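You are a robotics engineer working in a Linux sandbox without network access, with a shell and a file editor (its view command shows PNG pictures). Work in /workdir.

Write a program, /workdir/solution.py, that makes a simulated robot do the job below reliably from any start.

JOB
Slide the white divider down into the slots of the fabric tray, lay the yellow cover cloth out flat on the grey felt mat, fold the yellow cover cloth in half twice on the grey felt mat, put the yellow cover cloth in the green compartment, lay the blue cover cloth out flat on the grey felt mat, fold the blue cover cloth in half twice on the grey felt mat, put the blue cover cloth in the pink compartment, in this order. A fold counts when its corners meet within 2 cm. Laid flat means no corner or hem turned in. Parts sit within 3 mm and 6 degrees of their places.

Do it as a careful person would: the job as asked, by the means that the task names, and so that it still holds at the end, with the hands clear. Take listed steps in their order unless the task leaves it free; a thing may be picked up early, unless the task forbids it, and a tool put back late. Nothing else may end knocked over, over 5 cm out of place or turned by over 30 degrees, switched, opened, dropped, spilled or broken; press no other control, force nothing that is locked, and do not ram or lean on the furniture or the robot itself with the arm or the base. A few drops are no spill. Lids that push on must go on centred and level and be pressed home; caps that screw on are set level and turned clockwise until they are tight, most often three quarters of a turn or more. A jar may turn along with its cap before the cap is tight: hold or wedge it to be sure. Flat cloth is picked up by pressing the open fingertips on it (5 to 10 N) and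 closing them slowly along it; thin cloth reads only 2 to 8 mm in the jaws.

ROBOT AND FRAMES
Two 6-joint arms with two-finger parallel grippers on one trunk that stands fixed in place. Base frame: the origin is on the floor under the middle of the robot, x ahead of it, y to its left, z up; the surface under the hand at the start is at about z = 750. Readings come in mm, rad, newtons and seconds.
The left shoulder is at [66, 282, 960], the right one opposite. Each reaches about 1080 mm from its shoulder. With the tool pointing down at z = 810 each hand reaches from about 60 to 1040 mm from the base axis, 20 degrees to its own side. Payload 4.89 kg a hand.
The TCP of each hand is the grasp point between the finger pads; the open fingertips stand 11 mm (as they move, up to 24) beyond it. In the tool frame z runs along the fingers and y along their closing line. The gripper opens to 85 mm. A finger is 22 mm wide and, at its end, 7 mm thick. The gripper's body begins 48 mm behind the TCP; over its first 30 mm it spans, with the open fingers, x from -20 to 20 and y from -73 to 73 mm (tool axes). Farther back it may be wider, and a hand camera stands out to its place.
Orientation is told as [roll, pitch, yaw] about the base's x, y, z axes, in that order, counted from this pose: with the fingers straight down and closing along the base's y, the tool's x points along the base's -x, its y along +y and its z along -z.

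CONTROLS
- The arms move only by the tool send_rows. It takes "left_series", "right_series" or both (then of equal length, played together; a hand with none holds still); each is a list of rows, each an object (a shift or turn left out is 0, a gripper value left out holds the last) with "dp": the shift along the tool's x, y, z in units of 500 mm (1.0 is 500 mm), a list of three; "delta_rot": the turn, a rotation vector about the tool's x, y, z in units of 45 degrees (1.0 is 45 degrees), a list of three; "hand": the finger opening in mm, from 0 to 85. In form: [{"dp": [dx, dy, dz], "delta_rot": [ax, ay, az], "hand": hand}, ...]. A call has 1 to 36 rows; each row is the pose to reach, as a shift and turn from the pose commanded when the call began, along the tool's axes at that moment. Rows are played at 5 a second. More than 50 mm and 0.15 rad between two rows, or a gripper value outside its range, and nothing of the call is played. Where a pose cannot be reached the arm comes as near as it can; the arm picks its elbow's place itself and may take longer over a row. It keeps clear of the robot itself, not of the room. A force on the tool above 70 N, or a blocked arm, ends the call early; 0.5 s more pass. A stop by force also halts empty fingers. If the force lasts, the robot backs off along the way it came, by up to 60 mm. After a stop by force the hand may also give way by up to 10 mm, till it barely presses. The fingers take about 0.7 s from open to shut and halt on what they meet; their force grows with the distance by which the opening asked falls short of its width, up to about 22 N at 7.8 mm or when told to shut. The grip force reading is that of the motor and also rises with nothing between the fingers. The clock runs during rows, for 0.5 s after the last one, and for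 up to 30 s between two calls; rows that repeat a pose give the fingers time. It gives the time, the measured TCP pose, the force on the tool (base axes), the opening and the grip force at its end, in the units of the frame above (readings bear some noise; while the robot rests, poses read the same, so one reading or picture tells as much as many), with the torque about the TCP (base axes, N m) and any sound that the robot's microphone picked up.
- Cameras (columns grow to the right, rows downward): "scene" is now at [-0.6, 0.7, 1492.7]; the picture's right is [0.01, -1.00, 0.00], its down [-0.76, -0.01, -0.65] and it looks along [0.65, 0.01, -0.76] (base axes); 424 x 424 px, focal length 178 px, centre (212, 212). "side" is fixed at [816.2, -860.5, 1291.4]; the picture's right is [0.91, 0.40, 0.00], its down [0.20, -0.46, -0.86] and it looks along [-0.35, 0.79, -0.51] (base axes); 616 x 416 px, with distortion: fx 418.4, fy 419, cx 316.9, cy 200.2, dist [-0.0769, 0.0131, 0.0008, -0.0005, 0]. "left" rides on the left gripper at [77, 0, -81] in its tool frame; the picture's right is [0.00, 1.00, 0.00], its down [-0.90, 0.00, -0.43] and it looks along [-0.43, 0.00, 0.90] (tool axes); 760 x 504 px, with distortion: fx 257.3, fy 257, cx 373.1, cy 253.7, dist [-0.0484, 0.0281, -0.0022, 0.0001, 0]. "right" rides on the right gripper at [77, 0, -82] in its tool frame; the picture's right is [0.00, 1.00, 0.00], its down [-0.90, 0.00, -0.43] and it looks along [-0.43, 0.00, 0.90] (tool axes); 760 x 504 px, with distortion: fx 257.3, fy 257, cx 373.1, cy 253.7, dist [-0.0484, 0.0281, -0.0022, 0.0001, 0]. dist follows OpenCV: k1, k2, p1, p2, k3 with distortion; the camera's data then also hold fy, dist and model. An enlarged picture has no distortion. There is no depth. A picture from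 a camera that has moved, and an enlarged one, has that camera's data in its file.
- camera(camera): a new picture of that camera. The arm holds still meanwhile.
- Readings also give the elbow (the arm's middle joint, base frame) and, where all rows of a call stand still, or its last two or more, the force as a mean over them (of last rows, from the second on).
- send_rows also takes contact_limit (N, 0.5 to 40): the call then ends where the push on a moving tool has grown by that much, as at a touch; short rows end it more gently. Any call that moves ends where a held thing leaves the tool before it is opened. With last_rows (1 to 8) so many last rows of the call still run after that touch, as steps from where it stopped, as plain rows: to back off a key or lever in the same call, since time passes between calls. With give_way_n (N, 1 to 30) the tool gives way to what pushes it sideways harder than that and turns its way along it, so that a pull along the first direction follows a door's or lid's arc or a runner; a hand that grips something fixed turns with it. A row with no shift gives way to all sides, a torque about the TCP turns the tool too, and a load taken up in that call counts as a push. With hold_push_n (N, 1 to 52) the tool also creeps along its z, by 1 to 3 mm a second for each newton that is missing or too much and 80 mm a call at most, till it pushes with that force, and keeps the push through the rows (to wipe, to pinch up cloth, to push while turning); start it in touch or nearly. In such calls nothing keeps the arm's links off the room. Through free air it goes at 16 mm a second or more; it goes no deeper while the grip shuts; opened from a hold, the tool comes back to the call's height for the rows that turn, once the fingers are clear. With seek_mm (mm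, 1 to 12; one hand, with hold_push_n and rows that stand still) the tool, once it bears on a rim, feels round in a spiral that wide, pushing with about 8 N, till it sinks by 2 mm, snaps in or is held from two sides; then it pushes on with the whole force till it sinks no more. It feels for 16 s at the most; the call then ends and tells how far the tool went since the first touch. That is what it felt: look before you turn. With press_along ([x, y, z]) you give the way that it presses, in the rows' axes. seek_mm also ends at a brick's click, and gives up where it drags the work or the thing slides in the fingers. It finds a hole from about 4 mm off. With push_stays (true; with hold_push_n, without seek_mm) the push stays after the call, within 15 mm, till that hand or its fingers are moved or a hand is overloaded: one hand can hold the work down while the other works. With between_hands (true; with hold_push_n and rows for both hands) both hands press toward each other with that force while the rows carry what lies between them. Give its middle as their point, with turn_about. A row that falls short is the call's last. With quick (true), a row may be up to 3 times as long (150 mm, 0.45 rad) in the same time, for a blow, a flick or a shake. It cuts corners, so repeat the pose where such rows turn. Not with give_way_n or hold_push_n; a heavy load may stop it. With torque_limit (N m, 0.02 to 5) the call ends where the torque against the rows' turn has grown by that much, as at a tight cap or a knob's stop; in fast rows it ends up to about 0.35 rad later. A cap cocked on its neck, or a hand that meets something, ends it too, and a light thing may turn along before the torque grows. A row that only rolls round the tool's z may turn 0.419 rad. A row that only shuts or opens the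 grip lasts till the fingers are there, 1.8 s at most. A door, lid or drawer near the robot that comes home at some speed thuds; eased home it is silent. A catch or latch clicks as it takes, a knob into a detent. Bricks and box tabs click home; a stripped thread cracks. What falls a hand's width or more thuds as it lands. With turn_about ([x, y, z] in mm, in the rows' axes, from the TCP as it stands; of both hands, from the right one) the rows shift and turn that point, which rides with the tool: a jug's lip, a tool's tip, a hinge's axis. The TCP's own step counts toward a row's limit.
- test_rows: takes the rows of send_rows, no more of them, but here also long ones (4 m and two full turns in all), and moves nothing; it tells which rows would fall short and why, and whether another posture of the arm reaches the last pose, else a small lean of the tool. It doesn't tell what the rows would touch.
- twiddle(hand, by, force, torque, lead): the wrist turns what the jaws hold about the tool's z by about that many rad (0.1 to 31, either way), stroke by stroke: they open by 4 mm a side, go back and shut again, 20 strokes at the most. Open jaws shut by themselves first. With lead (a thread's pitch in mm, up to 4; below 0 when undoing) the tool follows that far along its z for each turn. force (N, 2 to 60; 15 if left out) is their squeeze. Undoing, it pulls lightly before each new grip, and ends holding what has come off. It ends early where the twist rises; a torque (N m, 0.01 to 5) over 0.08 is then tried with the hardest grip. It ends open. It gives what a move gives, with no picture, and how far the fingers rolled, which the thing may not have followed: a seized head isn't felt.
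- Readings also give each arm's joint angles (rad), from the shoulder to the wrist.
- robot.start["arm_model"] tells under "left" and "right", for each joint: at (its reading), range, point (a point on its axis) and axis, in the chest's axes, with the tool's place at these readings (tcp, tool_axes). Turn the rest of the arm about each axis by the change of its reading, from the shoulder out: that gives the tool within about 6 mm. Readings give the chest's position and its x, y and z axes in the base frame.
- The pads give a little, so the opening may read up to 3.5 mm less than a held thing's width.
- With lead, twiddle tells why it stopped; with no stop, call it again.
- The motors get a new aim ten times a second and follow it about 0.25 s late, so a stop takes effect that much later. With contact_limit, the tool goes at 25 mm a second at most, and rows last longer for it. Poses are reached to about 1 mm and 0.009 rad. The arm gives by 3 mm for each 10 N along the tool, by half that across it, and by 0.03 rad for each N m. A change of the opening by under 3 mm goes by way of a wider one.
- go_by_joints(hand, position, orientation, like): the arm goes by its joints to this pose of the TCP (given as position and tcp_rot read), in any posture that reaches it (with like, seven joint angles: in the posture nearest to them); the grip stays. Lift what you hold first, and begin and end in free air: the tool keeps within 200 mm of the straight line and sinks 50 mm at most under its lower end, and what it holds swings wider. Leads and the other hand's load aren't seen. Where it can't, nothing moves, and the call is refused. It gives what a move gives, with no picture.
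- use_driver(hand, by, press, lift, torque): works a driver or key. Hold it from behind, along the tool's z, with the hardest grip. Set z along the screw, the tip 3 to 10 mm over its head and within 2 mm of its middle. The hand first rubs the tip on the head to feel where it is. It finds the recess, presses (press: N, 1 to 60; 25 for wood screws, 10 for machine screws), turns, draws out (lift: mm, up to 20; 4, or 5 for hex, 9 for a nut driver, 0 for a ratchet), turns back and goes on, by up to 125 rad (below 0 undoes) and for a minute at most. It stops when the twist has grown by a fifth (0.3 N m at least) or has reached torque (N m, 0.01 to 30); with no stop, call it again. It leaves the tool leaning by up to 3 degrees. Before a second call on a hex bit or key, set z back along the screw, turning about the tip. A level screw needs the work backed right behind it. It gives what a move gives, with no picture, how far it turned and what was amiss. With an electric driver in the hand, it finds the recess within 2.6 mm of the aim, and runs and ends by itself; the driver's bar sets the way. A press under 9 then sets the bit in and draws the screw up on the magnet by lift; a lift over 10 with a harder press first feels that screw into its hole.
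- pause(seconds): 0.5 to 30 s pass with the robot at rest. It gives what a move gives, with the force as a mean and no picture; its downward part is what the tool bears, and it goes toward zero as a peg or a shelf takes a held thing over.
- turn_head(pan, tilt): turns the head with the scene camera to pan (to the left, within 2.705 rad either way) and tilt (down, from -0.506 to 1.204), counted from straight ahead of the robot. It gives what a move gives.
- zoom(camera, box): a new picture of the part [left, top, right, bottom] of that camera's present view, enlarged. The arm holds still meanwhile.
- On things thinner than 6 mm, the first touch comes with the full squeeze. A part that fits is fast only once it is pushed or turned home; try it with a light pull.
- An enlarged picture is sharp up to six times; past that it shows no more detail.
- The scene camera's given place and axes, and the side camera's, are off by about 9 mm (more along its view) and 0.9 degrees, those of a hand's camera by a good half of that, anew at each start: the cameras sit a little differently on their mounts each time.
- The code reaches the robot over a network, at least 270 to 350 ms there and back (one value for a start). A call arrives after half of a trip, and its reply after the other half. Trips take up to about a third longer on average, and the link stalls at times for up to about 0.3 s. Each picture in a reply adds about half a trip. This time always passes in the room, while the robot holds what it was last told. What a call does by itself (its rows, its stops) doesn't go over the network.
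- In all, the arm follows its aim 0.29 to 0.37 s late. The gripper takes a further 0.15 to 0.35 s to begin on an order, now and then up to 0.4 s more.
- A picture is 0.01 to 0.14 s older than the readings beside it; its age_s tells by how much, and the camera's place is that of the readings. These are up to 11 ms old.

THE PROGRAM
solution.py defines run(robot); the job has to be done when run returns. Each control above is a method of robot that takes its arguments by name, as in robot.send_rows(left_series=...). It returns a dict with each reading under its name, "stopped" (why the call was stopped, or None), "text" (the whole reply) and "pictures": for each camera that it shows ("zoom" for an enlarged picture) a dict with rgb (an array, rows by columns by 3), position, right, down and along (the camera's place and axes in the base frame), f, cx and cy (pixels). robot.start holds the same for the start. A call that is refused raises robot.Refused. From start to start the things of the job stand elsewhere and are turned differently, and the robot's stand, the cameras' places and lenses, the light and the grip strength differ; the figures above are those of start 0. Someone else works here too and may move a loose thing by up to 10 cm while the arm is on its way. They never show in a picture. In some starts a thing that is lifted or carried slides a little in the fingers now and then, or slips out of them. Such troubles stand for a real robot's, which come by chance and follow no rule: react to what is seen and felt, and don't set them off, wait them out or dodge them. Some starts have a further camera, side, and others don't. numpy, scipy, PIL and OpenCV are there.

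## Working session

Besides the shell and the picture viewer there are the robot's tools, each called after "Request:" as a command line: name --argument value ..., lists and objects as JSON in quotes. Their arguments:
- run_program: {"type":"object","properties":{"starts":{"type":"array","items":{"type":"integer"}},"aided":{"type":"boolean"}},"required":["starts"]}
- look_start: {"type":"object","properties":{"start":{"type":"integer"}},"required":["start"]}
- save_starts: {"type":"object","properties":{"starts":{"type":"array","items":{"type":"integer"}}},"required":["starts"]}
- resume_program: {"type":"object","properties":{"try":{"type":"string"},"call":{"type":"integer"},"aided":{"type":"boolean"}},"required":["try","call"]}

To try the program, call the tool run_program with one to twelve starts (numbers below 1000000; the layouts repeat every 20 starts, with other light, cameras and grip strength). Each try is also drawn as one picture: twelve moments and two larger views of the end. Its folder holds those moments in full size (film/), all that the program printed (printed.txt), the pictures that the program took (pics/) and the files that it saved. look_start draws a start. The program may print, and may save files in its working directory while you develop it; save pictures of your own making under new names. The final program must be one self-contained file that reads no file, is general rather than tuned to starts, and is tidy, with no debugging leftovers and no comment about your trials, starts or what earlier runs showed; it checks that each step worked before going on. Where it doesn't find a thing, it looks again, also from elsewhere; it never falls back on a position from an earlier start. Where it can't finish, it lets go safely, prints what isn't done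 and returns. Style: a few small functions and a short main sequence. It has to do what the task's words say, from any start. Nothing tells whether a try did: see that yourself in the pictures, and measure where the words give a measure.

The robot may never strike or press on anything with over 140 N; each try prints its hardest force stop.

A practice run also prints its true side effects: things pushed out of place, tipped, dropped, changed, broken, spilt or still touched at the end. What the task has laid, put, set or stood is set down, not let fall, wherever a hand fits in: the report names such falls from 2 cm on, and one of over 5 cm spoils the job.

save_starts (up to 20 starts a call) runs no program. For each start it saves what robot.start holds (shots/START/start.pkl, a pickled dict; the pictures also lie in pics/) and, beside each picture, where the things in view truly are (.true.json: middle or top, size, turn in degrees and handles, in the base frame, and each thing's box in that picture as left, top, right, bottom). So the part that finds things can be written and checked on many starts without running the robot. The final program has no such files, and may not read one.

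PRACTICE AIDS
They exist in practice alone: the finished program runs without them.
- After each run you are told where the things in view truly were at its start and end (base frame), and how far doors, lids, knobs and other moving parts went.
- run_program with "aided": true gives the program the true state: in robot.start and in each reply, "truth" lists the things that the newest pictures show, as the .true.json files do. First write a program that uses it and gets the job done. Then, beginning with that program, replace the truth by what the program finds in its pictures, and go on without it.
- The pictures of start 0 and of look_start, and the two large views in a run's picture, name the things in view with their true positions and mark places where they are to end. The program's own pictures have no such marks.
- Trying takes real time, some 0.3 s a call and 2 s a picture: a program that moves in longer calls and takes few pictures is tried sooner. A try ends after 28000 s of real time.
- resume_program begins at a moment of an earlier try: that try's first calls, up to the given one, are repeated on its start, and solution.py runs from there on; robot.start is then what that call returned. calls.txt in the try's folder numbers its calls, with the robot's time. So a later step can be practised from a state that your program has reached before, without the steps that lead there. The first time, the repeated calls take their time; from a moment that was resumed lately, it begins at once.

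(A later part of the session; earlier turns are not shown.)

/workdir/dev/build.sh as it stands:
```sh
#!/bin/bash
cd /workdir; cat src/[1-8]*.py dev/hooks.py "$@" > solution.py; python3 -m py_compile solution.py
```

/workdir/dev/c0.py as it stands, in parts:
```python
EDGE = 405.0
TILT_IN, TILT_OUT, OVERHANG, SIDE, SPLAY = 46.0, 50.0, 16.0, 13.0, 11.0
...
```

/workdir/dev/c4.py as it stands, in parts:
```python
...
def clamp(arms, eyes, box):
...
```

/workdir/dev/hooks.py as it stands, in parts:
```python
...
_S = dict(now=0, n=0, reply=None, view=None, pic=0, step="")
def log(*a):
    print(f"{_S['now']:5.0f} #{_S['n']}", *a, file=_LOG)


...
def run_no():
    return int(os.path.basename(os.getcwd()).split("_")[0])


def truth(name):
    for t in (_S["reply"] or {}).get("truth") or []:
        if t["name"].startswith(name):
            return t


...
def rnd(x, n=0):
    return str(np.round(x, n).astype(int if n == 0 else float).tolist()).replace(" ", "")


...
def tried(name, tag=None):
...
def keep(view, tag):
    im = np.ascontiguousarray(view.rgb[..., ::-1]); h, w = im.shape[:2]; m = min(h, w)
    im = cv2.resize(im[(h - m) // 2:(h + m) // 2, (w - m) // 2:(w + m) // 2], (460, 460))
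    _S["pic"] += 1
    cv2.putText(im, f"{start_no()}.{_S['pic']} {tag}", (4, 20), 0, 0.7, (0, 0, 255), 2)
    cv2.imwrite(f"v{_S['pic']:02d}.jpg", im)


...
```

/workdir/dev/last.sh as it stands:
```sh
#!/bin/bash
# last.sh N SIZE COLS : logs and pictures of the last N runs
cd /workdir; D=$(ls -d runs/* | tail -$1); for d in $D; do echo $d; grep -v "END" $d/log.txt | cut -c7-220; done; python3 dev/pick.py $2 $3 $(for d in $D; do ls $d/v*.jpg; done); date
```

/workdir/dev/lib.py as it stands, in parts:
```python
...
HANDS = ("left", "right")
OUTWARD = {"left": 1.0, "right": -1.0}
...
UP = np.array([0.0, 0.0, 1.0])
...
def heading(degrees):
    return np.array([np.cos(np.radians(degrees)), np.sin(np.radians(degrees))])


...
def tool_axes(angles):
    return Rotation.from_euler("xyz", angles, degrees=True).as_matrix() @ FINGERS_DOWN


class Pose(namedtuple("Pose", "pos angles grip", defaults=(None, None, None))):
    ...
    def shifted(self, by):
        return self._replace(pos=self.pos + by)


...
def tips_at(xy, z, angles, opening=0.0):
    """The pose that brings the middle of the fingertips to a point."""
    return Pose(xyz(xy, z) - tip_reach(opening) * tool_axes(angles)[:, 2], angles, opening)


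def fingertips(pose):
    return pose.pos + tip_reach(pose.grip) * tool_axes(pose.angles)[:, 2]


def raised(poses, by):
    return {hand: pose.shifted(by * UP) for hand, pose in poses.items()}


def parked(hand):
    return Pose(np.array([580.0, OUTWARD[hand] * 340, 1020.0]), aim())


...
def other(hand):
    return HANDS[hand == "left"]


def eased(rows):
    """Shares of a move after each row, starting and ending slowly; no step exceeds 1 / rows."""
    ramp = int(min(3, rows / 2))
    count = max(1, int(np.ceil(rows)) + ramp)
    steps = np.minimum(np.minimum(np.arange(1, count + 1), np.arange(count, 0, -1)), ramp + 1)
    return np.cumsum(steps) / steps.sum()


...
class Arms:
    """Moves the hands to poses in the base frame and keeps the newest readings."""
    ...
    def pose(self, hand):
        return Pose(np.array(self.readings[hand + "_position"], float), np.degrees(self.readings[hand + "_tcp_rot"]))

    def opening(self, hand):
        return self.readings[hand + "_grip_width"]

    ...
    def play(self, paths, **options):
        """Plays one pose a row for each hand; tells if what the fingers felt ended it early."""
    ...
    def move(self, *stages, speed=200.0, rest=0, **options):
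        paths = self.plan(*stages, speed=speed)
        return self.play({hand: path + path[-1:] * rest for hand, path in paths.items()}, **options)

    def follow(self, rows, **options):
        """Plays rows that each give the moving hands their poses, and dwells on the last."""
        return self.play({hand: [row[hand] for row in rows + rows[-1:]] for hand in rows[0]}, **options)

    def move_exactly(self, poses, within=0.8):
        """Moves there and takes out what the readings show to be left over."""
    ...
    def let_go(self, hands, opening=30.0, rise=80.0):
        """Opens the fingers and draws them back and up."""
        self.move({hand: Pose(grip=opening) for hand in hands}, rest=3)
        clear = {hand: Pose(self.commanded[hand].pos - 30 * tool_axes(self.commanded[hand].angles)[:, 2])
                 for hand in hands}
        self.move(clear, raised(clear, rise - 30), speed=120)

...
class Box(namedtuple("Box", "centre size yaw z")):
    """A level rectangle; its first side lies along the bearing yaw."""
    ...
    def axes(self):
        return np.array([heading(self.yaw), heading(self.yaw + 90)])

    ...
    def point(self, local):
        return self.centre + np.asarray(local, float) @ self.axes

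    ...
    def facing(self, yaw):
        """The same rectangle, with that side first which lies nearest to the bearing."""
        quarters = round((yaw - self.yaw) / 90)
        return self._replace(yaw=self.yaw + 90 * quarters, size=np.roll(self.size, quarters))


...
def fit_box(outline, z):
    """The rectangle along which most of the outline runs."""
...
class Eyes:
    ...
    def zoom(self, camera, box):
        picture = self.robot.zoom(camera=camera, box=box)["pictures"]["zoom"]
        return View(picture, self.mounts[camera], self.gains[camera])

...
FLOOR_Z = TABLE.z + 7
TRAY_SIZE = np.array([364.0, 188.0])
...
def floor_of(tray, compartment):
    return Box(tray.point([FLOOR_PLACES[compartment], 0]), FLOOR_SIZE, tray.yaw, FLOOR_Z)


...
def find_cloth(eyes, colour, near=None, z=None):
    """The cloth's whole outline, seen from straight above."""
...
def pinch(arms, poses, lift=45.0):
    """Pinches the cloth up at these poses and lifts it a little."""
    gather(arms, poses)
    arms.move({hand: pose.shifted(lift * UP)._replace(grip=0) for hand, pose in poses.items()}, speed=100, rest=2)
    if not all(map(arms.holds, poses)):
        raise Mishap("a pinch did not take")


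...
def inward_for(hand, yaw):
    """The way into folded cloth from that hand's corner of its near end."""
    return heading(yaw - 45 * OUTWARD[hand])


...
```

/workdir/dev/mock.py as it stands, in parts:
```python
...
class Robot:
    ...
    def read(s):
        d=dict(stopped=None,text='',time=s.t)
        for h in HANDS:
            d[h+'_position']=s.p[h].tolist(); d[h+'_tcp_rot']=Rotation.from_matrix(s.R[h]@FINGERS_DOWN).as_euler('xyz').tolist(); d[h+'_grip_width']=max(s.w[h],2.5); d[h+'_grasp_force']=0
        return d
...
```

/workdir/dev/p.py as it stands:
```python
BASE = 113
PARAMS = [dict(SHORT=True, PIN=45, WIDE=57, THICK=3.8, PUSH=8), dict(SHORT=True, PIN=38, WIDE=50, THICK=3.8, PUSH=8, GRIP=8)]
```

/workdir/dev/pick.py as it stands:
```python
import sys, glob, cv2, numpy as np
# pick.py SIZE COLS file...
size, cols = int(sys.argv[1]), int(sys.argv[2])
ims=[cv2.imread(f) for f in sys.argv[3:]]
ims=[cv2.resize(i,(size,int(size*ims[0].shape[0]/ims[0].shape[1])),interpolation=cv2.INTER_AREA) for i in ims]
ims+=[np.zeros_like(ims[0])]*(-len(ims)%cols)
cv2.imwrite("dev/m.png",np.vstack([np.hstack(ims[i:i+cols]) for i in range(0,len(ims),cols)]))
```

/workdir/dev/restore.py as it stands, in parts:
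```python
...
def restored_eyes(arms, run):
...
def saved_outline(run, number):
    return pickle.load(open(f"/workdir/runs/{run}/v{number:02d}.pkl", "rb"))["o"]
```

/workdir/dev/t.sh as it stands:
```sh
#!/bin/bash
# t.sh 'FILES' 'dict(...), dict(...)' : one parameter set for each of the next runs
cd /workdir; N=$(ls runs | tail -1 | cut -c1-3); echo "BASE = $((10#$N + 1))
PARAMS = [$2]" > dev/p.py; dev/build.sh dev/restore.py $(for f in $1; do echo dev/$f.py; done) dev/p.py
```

```bash
cd /workdir; cat > dev/c6.py <<'EOF'

PIN, WIDE, THICK, PUSH, GRIP, OFF = 32.0, 44.0, 4.5, 8.0, 0, 0
WAY_IN = [(-28, 192, 30), (-24, 148, 30), (30, 128, 28), (72, 95, 24), (105, 50, 16), (130, 14, 8)]
HAND = "right"

def lean(yaw, tilt):
    return Rotation.from_euler("ZX", [yaw - 90 * OUTWARD[HAND], OUTWARD[HAND] * tilt], degrees=True).as_euler("xyz", degrees=True)

def scoop(arms, pin, yaw, z):
    def jaws(w, grip=None):
        a = lean(yaw, min(np.degrees(np.arcsin(THICK / (w + 7))), 13))
        n = tool_axes(a)[:, 1]; n = -n * np.sign(n[:2] @ heading(yaw))
        return tips_at(pin, z, a, w).shifted(n * w / 2)._replace(grip=w if grip is None else grip)
    first = {HAND: jaws(WIDE)}
    arms.move({**raised(first, 80), other(HAND): parked(other(HAND))}); arms.move_exactly(raised(first, 20), 1.5); arms.move(raised(first, 3), speed=80)
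    widths = [WIDE] * 3 + list(np.arange(WIDE - 6, 11, -6)) + [10] * 4
    grips = widths[1:-4] + [GRIP] * 5
    arms.play({HAND: [jaws(w, g).shifted(3 * UP) for w, g in zip(widths, grips)]}, hold_push_n=PUSH)
    log("SCOOP", arms.opening(HAND))

def probe(arms, eyes, tag):
    keep(eyes.zoom(HAND, [173, 60, 573, 460]), tag)
    t = truth(_S["colour"]); tip = fingertips(arms.pose(HAND)._replace(grip=arms.opening(HAND)))
    log("PROBE", tag, "tip", rnd(tip - [0, 0, 754]), t and rnd(np.array(t["own_corners"]) - [0, 0, 754]), "w", arms.opening(HAND))

def stow(arms, eyes, colour, outline, floor):
    mat = eyes.mat
    box = fit_box(outline, mat.z).facing(0); u, v = box.axes
    floor = floor.facing(0)
    def held(xy, z, yaw, tilt):
        return {HAND: tips_at(xy, z, lean(yaw, tilt), GRIP)}
    def inside(d, h, tilt):
        return held(floor.point([floor.size[0] / 2 - d, OFF]), floor.z + h, floor.yaw, tilt)
    scoop(arms, box.point([PIN - box.size[0] / 2, OFF]), box.yaw, mat.z + THICK + 2)
    grip = fingertips(arms.commanded[HAND]._replace(grip=0))[:2]
    arms.follow([held(grip + np.interp(t, [0, 0.3, 0.6, 1], [0, 18, 48, 100]) * u, mat.z + np.interp(t, [0, 0.3, 0.6, 1], [12, 50, 80, 125]), box.yaw, 12 + 18 * t) for t in eased(10)])
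    arms.move(held(grip + 110 * u, mat.z + 195, box.yaw, 30), inside(*WAY_IN[0]), speed=140, rest=2)
    probe(arms, eyes, "hanging")
    arms.move(inside(*WAY_IN[1]), speed=70)
    way = np.array(WAY_IN[1:], float)
    arms.follow([inside(*(np.interp(t * (len(way) - 1), range(len(way)), c) for c in way.T)) for t in eased(16)])
    arms.let_go([HAND], 30)
    return find_cloth(eyes, colour, floor.centre, FLOOR_Z + 8)

tried("stow", "stow")

@guarded
def run(robot):
    P = PARAMS[run_no() - BASE]; log("PARAMS", P); globals().update(P)
    arms = Arms(robot); eyes = restored_eyes(arms, "093_start29"); mat = eyes.mat; colour = _S["colour"] = "yellow"
    tray = Box(np.array([633.4, -314.8]), TRAY_SIZE, 0.2, FLOOR_Z)
    stow(arms, eyes, colour, saved_outline(*P.get("saved", ("104_start29", 9))), floor_of(tray, P.get("into", "green")))
EOF
dev/t.sh "c6" 'dict()'
```

```text
(no output)
```

Request:
resume_program --try "104_start29" --call 160 --aided true

```text
start 29: the program ran to its end; ended at 438 s after 13 calls; force stops 0; side effects: none; picture: runs/115_start29/film.png
truly, at the start (base frame, mm): white divider middle [547.0, -490.0, 779.0], turned 24.0 degrees; yellow cover cloth middle [556.0, 307.0, 767.0], its own corners [[517.0, 301.0, 752.0], [540.0, 397.0, 751.0], [505.0, 247.0, 774.0], [600.0, 181.0, 751.0]], 27% lying open; grey felt mat top [625.0, -15.0, 754.0], turned -90.0 degrees; green compartment top [723.0, -315.0, 757.0], turned -90.0 degrees; blue cover cloth middle [750.0, 308.0, 766.0], its own corners [[645.0, 335.0, 751.0], [712.0, 268.0, 751.0], [785.0, 182.0, 751.0], [804.0, 389.0, 751.0]], 35% lying open; pink compartment top [544.0, -315.0, 757.0], turned -90.0 degrees; fabric tray middle [633.0, -315.0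, 770.0], turned -90.0 degrees; light switch rocker middle [1036.0, 200.0, 1143.0], turned to 7.0 degrees (shut -7.0, open 7.0); slotted stand middle [547.0, -490.0, 760.0], turned -66.0 degrees
truly, at the end (base frame, mm): white divider middle [633.0, -314.0, 780.0], turned -90.0 degrees; yellow cover cloth middle [752.0, -313.0, 778.0], its own corners [[808.0, -260.0, 770.0], [777.0, -298.0, 758.0], [763.0, -298.0, 758.0], [789.0, -263.0, 773.0]], 21% lying open; grey felt mat top [625.0, -15.0, 754.0], turned -90.0 degrees; green compartment top [723.0, -315.0, 757.0], turned -90.0 degrees; blue cover cloth middle [750.0, 308.0, 766.0], its own corners [[645.0, 335.0, 751.0], [712.0, 268.0, 751.0], [785.0, 182.0, 751.0], [804.0, 389.0, 751.0]], 35% lying open; pink compartment top [544.0, -315.0, 757.0], turned -90.0 degrees; fabric tray middle [633.0, -315.0, 770.0], turned -90.0 degrees; slotted stand middle [546.0, -489.0, 760.0], turned -66.0 degrees
truly, parts that move: light switch rocker turns from -7 (shut) to 7 (open) degrees: 7 at the start, 7 to 7 on the way, 7 at the end
```

```bash
cd /workdir; dev/last.sh 1 460 2
```

```text
runs/115_start29
#0 PARAMS {}
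#4 SCOOP 9.0
#7 PROBE hanging tip [837,-315,192] [[831,-259,59],[776,-295,25],[788,-292,19],[852,-264,78]] w 9.0
#13 SEEN v2 yellow after stow A=0.22 box[143,149] around[173,152] short[2,1,17,7] dent-37 | open 0.21 top 813 SPREAD 60 flat59 [[24,20,20],[-7,-18,8],[-21,-18,8],[5,17,23]]
#13 RESULT stow True
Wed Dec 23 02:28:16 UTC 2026
```

View /workdir/dev/m.png

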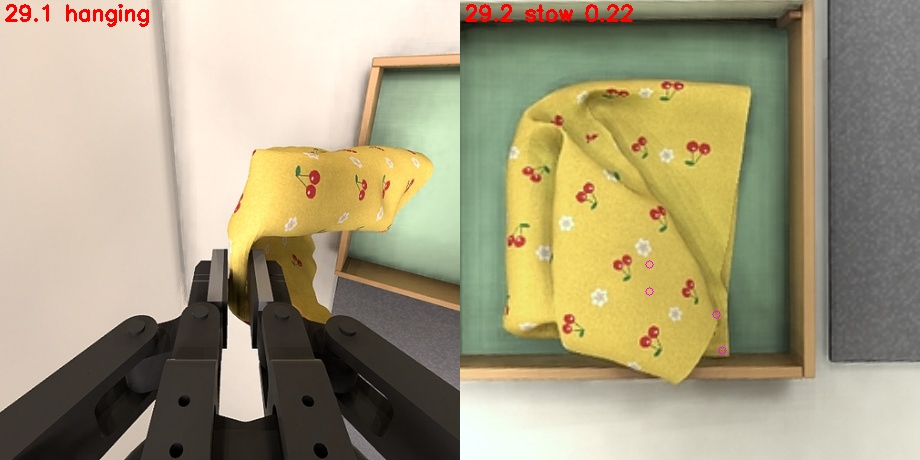

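```bash
cd /workdir; cat > dev/c7.py <<'EOF'

DEPTHS, OPENING, MODE = dict(left=19.0, right=15.0), 56.0, "lift"
WAY_IN = [(-28, 198, 40), (-24, 156, 36), (30, 136, 30), (76, 100, 24), (110, 52, 16), (138, 14, 8)]

def cornerwise(hand, yaw, tilt=0.0, splay=SPLAY):
    turn = Rotation.from_euler("ZYXZ", [yaw, -tilt, -OUTWARD[hand] * splay, -45 * OUTWARD[hand]], degrees=True)
    return turn.as_euler("xyz", degrees=True)

def take_corners(arms, mat, box):
    at = {h: box.point(box.size / 2 * [-1, s]) + DEPTHS[h] * inward_for(h, box.yaw) for h, s in OUTWARD.items()}
    arms.move({"left": tips_at(at["left"] + [0, 110], mat.z + 120, cornerwise("left", box.yaw, 0, 0), OPENING)})
    pinch(arms, {"right": tips_at(at["right"], mat.z + 5, cornerwise("right", box.yaw, 0, 0), OPENING)}, lift=2)
    arms.move({"right": tips_at(at["right"], mat.z + 8, cornerwise("right", box.yaw, 0, 22))}, speed=40)
    pinch(arms, {"left": tips_at(at["left"], mat.z + 5, cornerwise("left", box.yaw, 0, 0), OPENING)}, lift=2)
    arms.move({h: tips_at(at[h], mat.z + 8, cornerwise(h, box.yaw)) for h in HANDS}, speed=40)
    return at

def stow(arms, eyes, colour, outline, floor):
    mat = eyes.mat
    box = fit_box(outline, mat.z).facing(0); u, v = box.axes
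    floor = floor.facing(0)
    at = take_corners(arms, mat, box); shape = cornerwise
    probe(arms, eyes, "pinched")
    if MODE == "edge":
        shift = np.array([EDGE - OVERHANG - box.point([-box.size[0] / 2, 0])[0], 0])
        arms.move({h: tips_at(at[h] + shift, mat.z + 6, cornerwise(h, box.yaw)) for h in HANDS}, speed=70)
        arms.let_go(HANDS, 30)
        box = fit_box(find_cloth(eyes, colour, box.centre + shift), mat.z).facing(0); u, v = box.axes
        log("NEAR", rnd(box.point([-box.size[0] / 2, 0])), box.yaw)
        at = clamp(arms, eyes, box); shape = clamping
    grip = (at["left"] + at["right"]) / 2
    spread = (at["left"] - at["right"]) @ box.axes.T / 2
    def held(xy, z, yaw, tilt):
        return {h: tips_at(xy + s * spread @ [heading(yaw), heading(yaw + 90)], z, shape(h, yaw, tilt)) for h, s in OUTWARD.items()}
    def inside(d, h, tilt):
        return held(floor.point([floor.size[0] / 2 - d, 0]), floor.z + h, floor.yaw, tilt)
    low = 46 if MODE == "edge" else 0
    arms.follow([held(grip + np.interp(t, [0, 0.3, 0.6, 1], [0, 18, 48, 105]) * u, mat.z + np.interp(t, [0, 0.3, 0.6, 1], [8, 50, 84, 130]), box.yaw, low + (38 - low) * t) for t in eased(10)])
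    arms.move(held(grip + 115 * u, mat.z + 200, box.yaw, 40), inside(*WAY_IN[0]), speed=140, rest=2)
    probe(arms, eyes, "hanging")
    arms.move(inside(*WAY_IN[1]), speed=70)
    way = np.array(WAY_IN[1:], float)
    arms.follow([inside(*(np.interp(t * (len(way) - 1), range(len(way)), c) for c in way.T)) for t in eased(16)])
    arms.let_go(HANDS, 28)
    return find_cloth(eyes, colour, floor.centre, FLOOR_Z + 8)

tried("stow", "stow")

@guarded
def run(robot):
    P = PARAMS[run_no() - BASE]; log("PARAMS", P); globals().update(P)
    arms = Arms(robot); eyes = restored_eyes(arms, "093_start29"); mat = eyes.mat; colour = _S["colour"] = "yellow"
    tray = Box(np.array([633.4, -314.8]), TRAY_SIZE, 0.2, FLOOR_Z)
    stow(arms, eyes, colour, saved_outline(*P.get("saved", ("104_start29", 9))), floor_of(tray, P.get("into", "green")))
EOF
dev/t.sh "c0 c4 c7" 'dict(), dict(MODE="edge", DEPTHS=dict(left=16, right=15))'; python3 - <<'EOF'
import numpy as np
from scipy.spatial.transform import Rotation
F=np.diag([-1.,1,-1]); O={"left":1,"right":-1}
for h in O:
    a=Rotation.from_euler("ZYXZ",[0,-30,-O[h]*11,-45*O[h]],degrees=True); print(h,a.as_euler("xyz",degrees=True).round(), (a.as_matrix()@F)[:,2].round(2))
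    a=Rotation.from_euler("ZXY",[-90*O[h],O[h]*30,-11],degrees=True); print(h,a.as_euler("xyz",degrees=True).round(), (a.as_matrix()@F)[:,2].round(2))
EOF
```

```text
Traceback (most recent call last):
  File "<stdin>", line 5, in <module>
  File "scipy/spatial/transform/_rotation.pyx", line 1413, in scipy.spatial.transform._rotation.Rotation.from_euler
ValueError: Expected axis specification to be a non-empty string of upto 3 characters, got ZYXZ
```

```bash
cd /workdir; python3 - <<'EOF'
s=open('dev/c7.py').read()
s=s.replace('''Rotation.from_euler("ZYXZ", [yaw, -tilt, -OUTWARD[hand] * splay, -45 * OUTWARD[hand]], degrees=True)''','''Rotation.from_euler("ZYX", [yaw, -tilt, -OUTWARD[hand] * splay], degrees=True) * Rotation.from_euler("z", -45 * OUTWARD[hand], degrees=True)''')
open('dev/c7.py','w').write(s)
EOF
dev/t.sh "c0 c4 c7" 'dict(), dict(MODE="edge", DEPTHS=dict(left=16, right=15))'
```

```text
(no output)
```

Request:
resume_program --try "104_start29" --call 160 --aided true

```text
start 29: the program ran to its end; ended at 461 s after 23 calls; force stops 0; side effects: none; picture: runs/116_start29/film.png
truly, at the start (base frame, mm): white divider middle [547.0, -490.0, 779.0], turned 24.0 degrees; yellow cover cloth middle [556.0, 307.0, 767.0], its own corners [[517.0, 301.0, 752.0], [540.0, 397.0, 751.0], [505.0, 247.0, 774.0], [600.0, 181.0, 751.0]], 27% lying open; grey felt mat top [625.0, -15.0, 754.0], turned -90.0 degrees; green compartment top [723.0, -315.0, 757.0], turned -90.0 degrees; blue cover cloth middle [750.0, 308.0, 766.0], its own corners [[645.0, 335.0, 751.0], [712.0, 268.0, 751.0], [785.0, 182.0, 751.0], [804.0, 389.0, 751.0]], 35% lying open; pink compartment top [544.0, -315.0, 757.0], turned -90.0 degrees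; fabric tray middle [633.0, -315.0, 770.0], turned -90.0 degrees; light switch rocker middle [1036.0, 200.0, 1143.0], turned to 7.0 degrees (shut -7.0, open 7.0); slotted stand middle [547.0, -490.0, 760.0], turned -66.0 degrees
truly, at the end (base frame, mm): white divider middle [633.0, -314.0, 780.0], turned -90.0 degrees; yellow cover cloth middle [698.0, -308.0, 765.0], its own corners [[754.0, -233.0, 758.0], [752.0, -232.0, 759.0], [752.0, -237.0, 767.0], [741.0, -236.0, 770.0]], 25% lying open; grey felt mat top [625.0, -15.0, 754.0], turned -90.0 degrees; green compartment top [723.0, -315.0, 757.0], turned -90.0 degrees; blue cover cloth middle [750.0, 308.0, 766.0], its own corners [[645.0, 335.0, 751.0], [712.0, 268.0, 751.0], [785.0, 182.0, 751.0], [804.0, 389.0, 751.0]], 35% lying open; pink compartment top [544.0, -315.0, 757.0], turned -90.0 degrees; fabric tray middle [633.0, -315.0, 770.0], turned -90.0 degrees; slotted stand middle [546.0, -489.0, 760.0], turned -66.0 degrees
truly, parts that move: light switch rocker turns from -7 (shut) to 7 (open) degrees: 7 at the start, 7 to 7 on the way, 7 at the end
```

Request:
resume_program --try "104_start29" --call 160 --aided true

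```text
start 29: the program ran to its end; ended at 494 s after 34 calls; force stops 0; side effects: none; picture: runs/117_start29/film.png
truly, at the start (base frame, mm): white divider middle [547.0, -490.0, 779.0], turned 24.0 degrees; yellow cover cloth middle [556.0, 307.0, 767.0], its own corners [[517.0, 301.0, 752.0], [540.0, 397.0, 751.0], [505.0, 247.0, 774.0], [600.0, 181.0, 751.0]], 27% lying open; grey felt mat top [625.0, -15.0, 754.0], turned -90.0 degrees; green compartment top [723.0, -315.0, 757.0], turned -90.0 degrees; blue cover cloth middle [750.0, 308.0, 766.0], its own corners [[645.0, 335.0, 751.0], [712.0, 268.0, 751.0], [785.0, 182.0, 751.0], [804.0, 389.0, 751.0]], 35% lying open; pink compartment top [544.0, -315.0, 757.0], turned -90.0 degrees; fabric tray middle [633.0, -315.0, 770.0], turned -90.0 degrees; light switch rocker middle [1036.0, 200.0, 1143.0], turned to 7.0 degrees (shut -7.0, open 7.0); slotted stand middle [547.0, -490.0, 760.0], turned -66.0 degrees
truly, at the end (base frame, mm): white divider middle [633.0, -314.0, 780.0], turned -90.0 degrees; yellow cover cloth middle [702.0, -309.0, 762.0], its own corners [[765.0, -233.0, 758.0], [758.0, -233.0, 759.0], [758.0, -240.0, 765.0], [756.0, -245.0, 769.0]], 26% lying open; grey felt mat top [625.0, -15.0, 754.0], turned -90.0 degrees; green compartment top [722.0, -315.0, 757.0], turned -90.0 degrees; blue cover cloth middle [750.0, 308.0, 766.0], its own corners [[645.0, 335.0, 751.0], [712.0, 268.0, 751.0], [785.0, 182.0, 751.0], [804.0, 389.0, 751.0]], 35% lying open; pink compartment top [543.0, -315.0, 757.0], turned -90.0 degrees; fabric tray middle [633.0, -315.0, 770.0], turned -90.0 degrees; slotted stand middle [546.0, -489.0, 760.0], turned -66.0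 degrees
truly, parts that move: light switch rocker turns from -7 (shut) to 7 (open) degrees: 7 at the start, 7 to 7 on the way, 7 at the end
```

```bash
cd /workdir; dev/last.sh 2 380 4
```

```text
runs/116_start29
#0 PARAMS {}
#6 PINCH stow r[536,-91]y44o56 w3.5 g9
#12 PINCH stow l[540,24]y-46o56 w3.2 g5
#14 PROBE pinched tip [540,24,4] [[647,37,1],[645,37,3],[646,37,4],[646,35,6]] w 3.2 3.5 F [0.0, -0.4, 0.3]
#17 PROBE hanging tip [840,-256,198] [[859,-240,99],[857,-234,127],[865,-237,136],[868,-235,149]] w 3.2 3.5 F [0.6, -0.2, -0.8]
#23 SEEN v3 yellow after stow A=0.40 box[183,179] around[185,185] short[3,3,6,11] dent-24 | open 0.25 top 791 SPREAD 18 flat13 [[4,2,8],[2,2,9],[2,-2,17],[-9,-2,20]]
#23 RESULT stow True
runs/117_start29
#0 PARAMS {'MODE': 'edge', 'DEPTHS': {'left': 16, 'right': 15}}
#6 PINCH stow r[536,-91]y44o56 w3.5 g9
#13 PINCH stow l[538,27]y-46o56 w3.1 g7
#15 PROBE pinched tip [538,26,4] [[653,34,1],[655,32,2],[654,33,9],[651,31,11]] w 3.1 3.5 F [0.5, -0.8, 0.1]
#20 SEEN v2 yellow after stow A=0.24 box[138,135] around[143,138] short[1,2,1,3] dent-3 | open 0.25 top 768 SPREAD 9 flat4 [[0,2,5],[2,0,6],[1,1,10],[-2,-2,13]]
#20 NEAR [387,-35] 1.9511862186564173
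#25 PROBE shut tip [407,21,5] [[505,42,1],[501,42,2],[499,39,6],[497,35,8]] w 4.8 4.1 F [0.9, -0.7, 3.4]
#28 PROBE hanging tip [841,-258,202] [[851,-237,89],[851,-232,110],[861,-239,114],[874,-242,122]] w 4.6 3.5 F [0.2, 0.3, 0.1]
#34 SEEN v5 yellow after stow A=0.28 box[179,173] around[185,182] short[0,1,16,6] dent-41 | open 0.26 top 784 SPREAD 19 flat15 [[6,5,8],[-1,5,9],[-1,-2,15],[-3,-7,19]]
#34 RESULT stow True
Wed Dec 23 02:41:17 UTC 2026
```

View /workdir/dev/m.png

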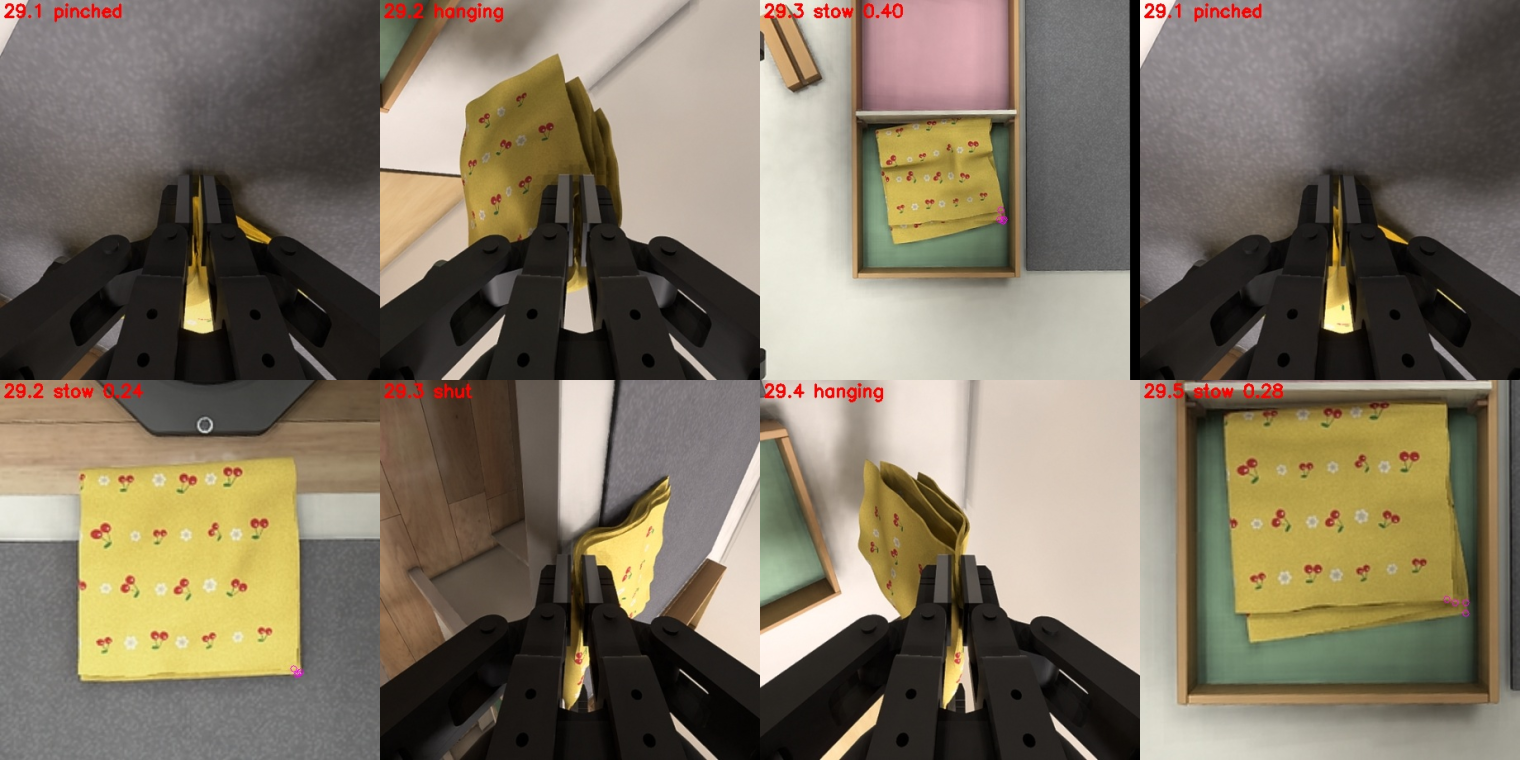

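```bash
cd /workdir; ls runs | tail -3; cat runs/104_start29/log.txt | cut -c1-230
```

```text
115_start29
116_start29
117_start29
    0 #0 PARAMS {'src': '093_start29', 'v': 7}
  333 #5 AGAINST [3.1, 3.2]
  354 #13 SEEN v1 yellow after fold1 A=0.50 box[275,138] around[280,142] short[3,1,2,1] dent-3 | open 0.52 top 765 GAPS [2,6]
  354 #13 CORNERS [[389,36],[389,-99],[663,36]] -0.2
  364 #16 PROBE under tip [418,24,-9] [[665,34,1],[664,34,3],[388,38,-3],[388,32,-4]] w 50.9 50.1 F [0.3, 0.5, 0.9]
  366 #18 PROBE up tip [425,25,20] [[665,34,1],[664,34,3],[395,35,19],[395,30,15]] w 50.9 50.1 F [0.4, 0.2, -0.5]
  370 #20 PROBE shut tip [408,25,2] [[663,34,1],[662,34,3],[394,34,16],[393,29,16]] w 2.9 2.3 F [0.0, -0.6, 2.3]
  377 #23 PROBE over tip [609,23,35] [[663,34,1],[662,34,3],[623,32,46],[625,27,49]] w 2.6 2.3 F [1.0, 0.6, 0.2]
  377 #24 BELOW [663,35] was [663,36] depth {'left': np.float64(18.239317479137753), 'right': np.float64(17.925065539512957)}
  380 #26 PROBE laid tip [645,22,10] [[663,34,1],[664,33,2],[659,31,21],[661,26,24]] w 2.6 2.3 F [0.4, -0.3, -0.3]
  383 #28 PROBE open tip [632,22,28] [[663,34,1],[665,33,1],[657,32,27],[655,26,32]] w 39.9 40.2 F [0.2, -0.1, -0.3]
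  386 #30 PROBE out tip [660,22,29] [[663,34,1],[665,33,2],[667,33,7],[665,29,10]] w 39.9 40.2 F [0.3, -1.3, 0.2]
  396 #33 SEEN v9 yellow after fold2 A=0.25 box[140,140] around[142,142] short[2,2,2,2] dent-2 | open 0.26 top 769 SPREAD 10 flat5 [[-2,2,5],[0,1,6],[2,1,11],[0,-3,14]]
  396 #33 RESULT fold2 True
  410 #38 AGAINST [10.5, 10.7]
  410 #38 HANG 114.44915979475567
  420 #41 PROBE hanging tip [770,-260,178] [[766,-249,48],[764,-287,24],[772,-302,29],[780,-261,67]] w 9.4 8.4 F [-0.3, -0.2, -0.6]
  442 #47 SEEN v11 yellow after stow A=0.27 box[180,147] around[185,161] short[1,1,0,22] dent-28 | open 0.26 top 790 SPREAD 53 flat53 [[-2,25,8],[-12,-13,8],[-2,-28,8],[16,16,15]]
  442 #47 RESULT stow True
  442 #47 END
```

```bash
cd /workdir; for s in 28 30 33; do echo == $s; cut -c1-260 runs/093_start$s/log.txt | head -14; done; grep -h "after fold1" runs/093_start*/log.txt | cut -c1-170; cat dev/pick.py | head -20; ls runs/093_start28 runs/093_start28/film
```

```text
== 28
   48 #24 TRAY [633.0,-314.9] 0.18 mat [625.2,-14.8] 752.2 true [633.0, -315.0, 770.0]
   55 #28 STAND [728.0,-492.2] -39.1 [90.9,39.6] true [[727.0, -492.0, 779.0], -39.0]
   72 #34 !! stopped in row 14 (right hand): the held thing left the tool; the commanded pose is now the measured one w=0.0,0.1
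   72 #34 GIVEUP ^^^^^^^^^^^^^^^^^^^^^^^^^^^^^^^^^^^^^^^^^^^^^^^^^^^^^^ |   File "solution.py", line 201, in move |     return self.play({hand: path + path[-1:] * rest for hand, path in paths.items()}, **options) |            ~~~~~~~~~^^^^^^^^^^^^^^^^^^^^^^^^^
   81 #37 END
== 30
   47 #24 TRAY [632.5,-314.8] 0.18 mat [624.8,-14.7] 752.6 true [633.0, -315.0, 770.0]
   53 #28 STAND [627.7,-497.1] 21.8 [90.0,39.7] true [[629.0, -497.0, 779.0], 21.0]
   70 #33 !! stopped in row 17 (right hand): the held thing left the tool; the commanded pose is now the measured one w=0.0,0.2
   70 #33 GIVEUP ^^^^^^^^^^^^^^^^^^^^^^^^^^^^^^^^^^^^^^^^^^^^^^^^^^^^^^ |   File "solution.py", line 201, in move |     return self.play({hand: path + path[-1:] * rest for hand, path in paths.items()}, **options) |            ~~~~~~~~~^^^^^^^^^^^^^^^^^^^^^^^^^
   78 #36 END
== 33
   45 #24 TRAY [633.4,-315.5] -0.13 mat [625.0,-15.6] 752.8 true [633.0, -315.0, 770.0]
   51 #28 STAND [579.7,-469.3] 2.5 [88.6,39.7] true [[580.0, -469.0, 779.0], 2.0]
   67 #34 OFFSET [0.0,0.1] w 4.7
  113 #63 SLID False [0.6,3.5,46.2] [0.4, 0.0, -0.5]
  115 #65 OFFSET [-0.0,-1.1] w 5.0
  161 #92 SLID False [-0.5,4.6,45.9] [-0.6, -0.6, -0.3]
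  162 #94 OFFSET [-0.0,-3.0] w 5.0
  187 #109 SLID True [2.4,-0.7,14.2] [0.0, -0.3, 1.3]
  194 #113 TRAY [633.7,-321.8] -0.8 mat [625.0,-15.6] 752.8 true [633.0, -321.0, 770.0]
  201 #117 HOME False
  201 #117 GIVEUP Traceback (most recent call last): |   File "solution.py", line 1235, in run |     tray = fit_divider(arms, eyes) |   File "solution.py", line 648, in fit_divider |     raise Failed("the divider did not go down into the slots") | <run_path>.F
  209 #120 END
  492 #186 SEEN v12 yellow after fold1 A=0.51 box[282,140] around[286,144] short[4,7,0,0] dent-5 | open 0.52 top 772 GAPS [7,24]
  941 #352 SEEN v26 blue after fold1 A=0.51 box[278,140] around[281,143] short[4,3,1,0] dent-5 | open 0.52 top 769 GAPS [7,14]
  338 #130 SEEN v7 yellow after fold1 A=0.51 box[277,140] around[282,143] short[5,6,0,0] dent-5 | open 0.52 top 773 GAPS [4,11]
  749 #280 SEEN v19 blue after fold1 A=0.53 box[280,146] around[286,152] short[10,9,1,0] dent-9 | open 0.54 top 769 GAPS [10,31]
 1161 #437 SEEN v31 yellow after fold1 A=0.51 box[279,140] around[284,142] short[5,1,0,0] dent-4 | open 0.53 top 766 GAPS [5,19]
 1110 #402 SEEN v27 yellow after fold1 A=0.51 box[279,141] around[282,143] short[3,5,2,1] dent-4 | open 0.52 top 772 GAPS [5,14]
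  321 #127 SEEN v7 yellow after fold1 A=0.50 box[278,139] around[281,143] short[5,2,1,0] dent-3 | open 0.53 top 767 GAPS [4,7]
  604 #232 SEEN v16 blue after fold1 A=0.50 box[276,139] around[282,142] short[1,3,2,0] dent-5 | open 0.52 top 769 GAPS [5,11]
  462 #175 SEEN v11 yellow after fold1 A=0.51 box[278,140] around[281,143] short[3,11,0,1] dent-8 | open 0.52 top 769 GAPS [6,8]
import sys, glob, cv2, numpy as np
# pick.py SIZE COLS file...
size, cols = int(sys.argv[1]), int(sys.argv[2])
ims=[cv2.imread(f) for f in sys.argv[3:]]
ims=[cv2.resize(i,(size,int(size*ims[0].shape[0]/ims[0].shape[1])),interpolation=cv2.INTER_AREA) for i in ims]
ims+=[np.zeros_like(ims[0])]*(-len(ims)%cols)
cv2.imwrite("dev/m.png",np.vstack([np.hstack(ims[i:i+cols]) for i in range(0,len(ims),cols)]))
runs/093_start28:
calls.txt
film
film.png
log.txt
pics
printed.txt
solution.py

runs/093_start28/film:
00_0s.png
01_9s.png
02_16s.png
03_25s.png
04_30s.png
05_37s.png
06_52s.png
07_59s.png
08_66s.png
09_72s.png
10_81s.png
11_81s.png
```

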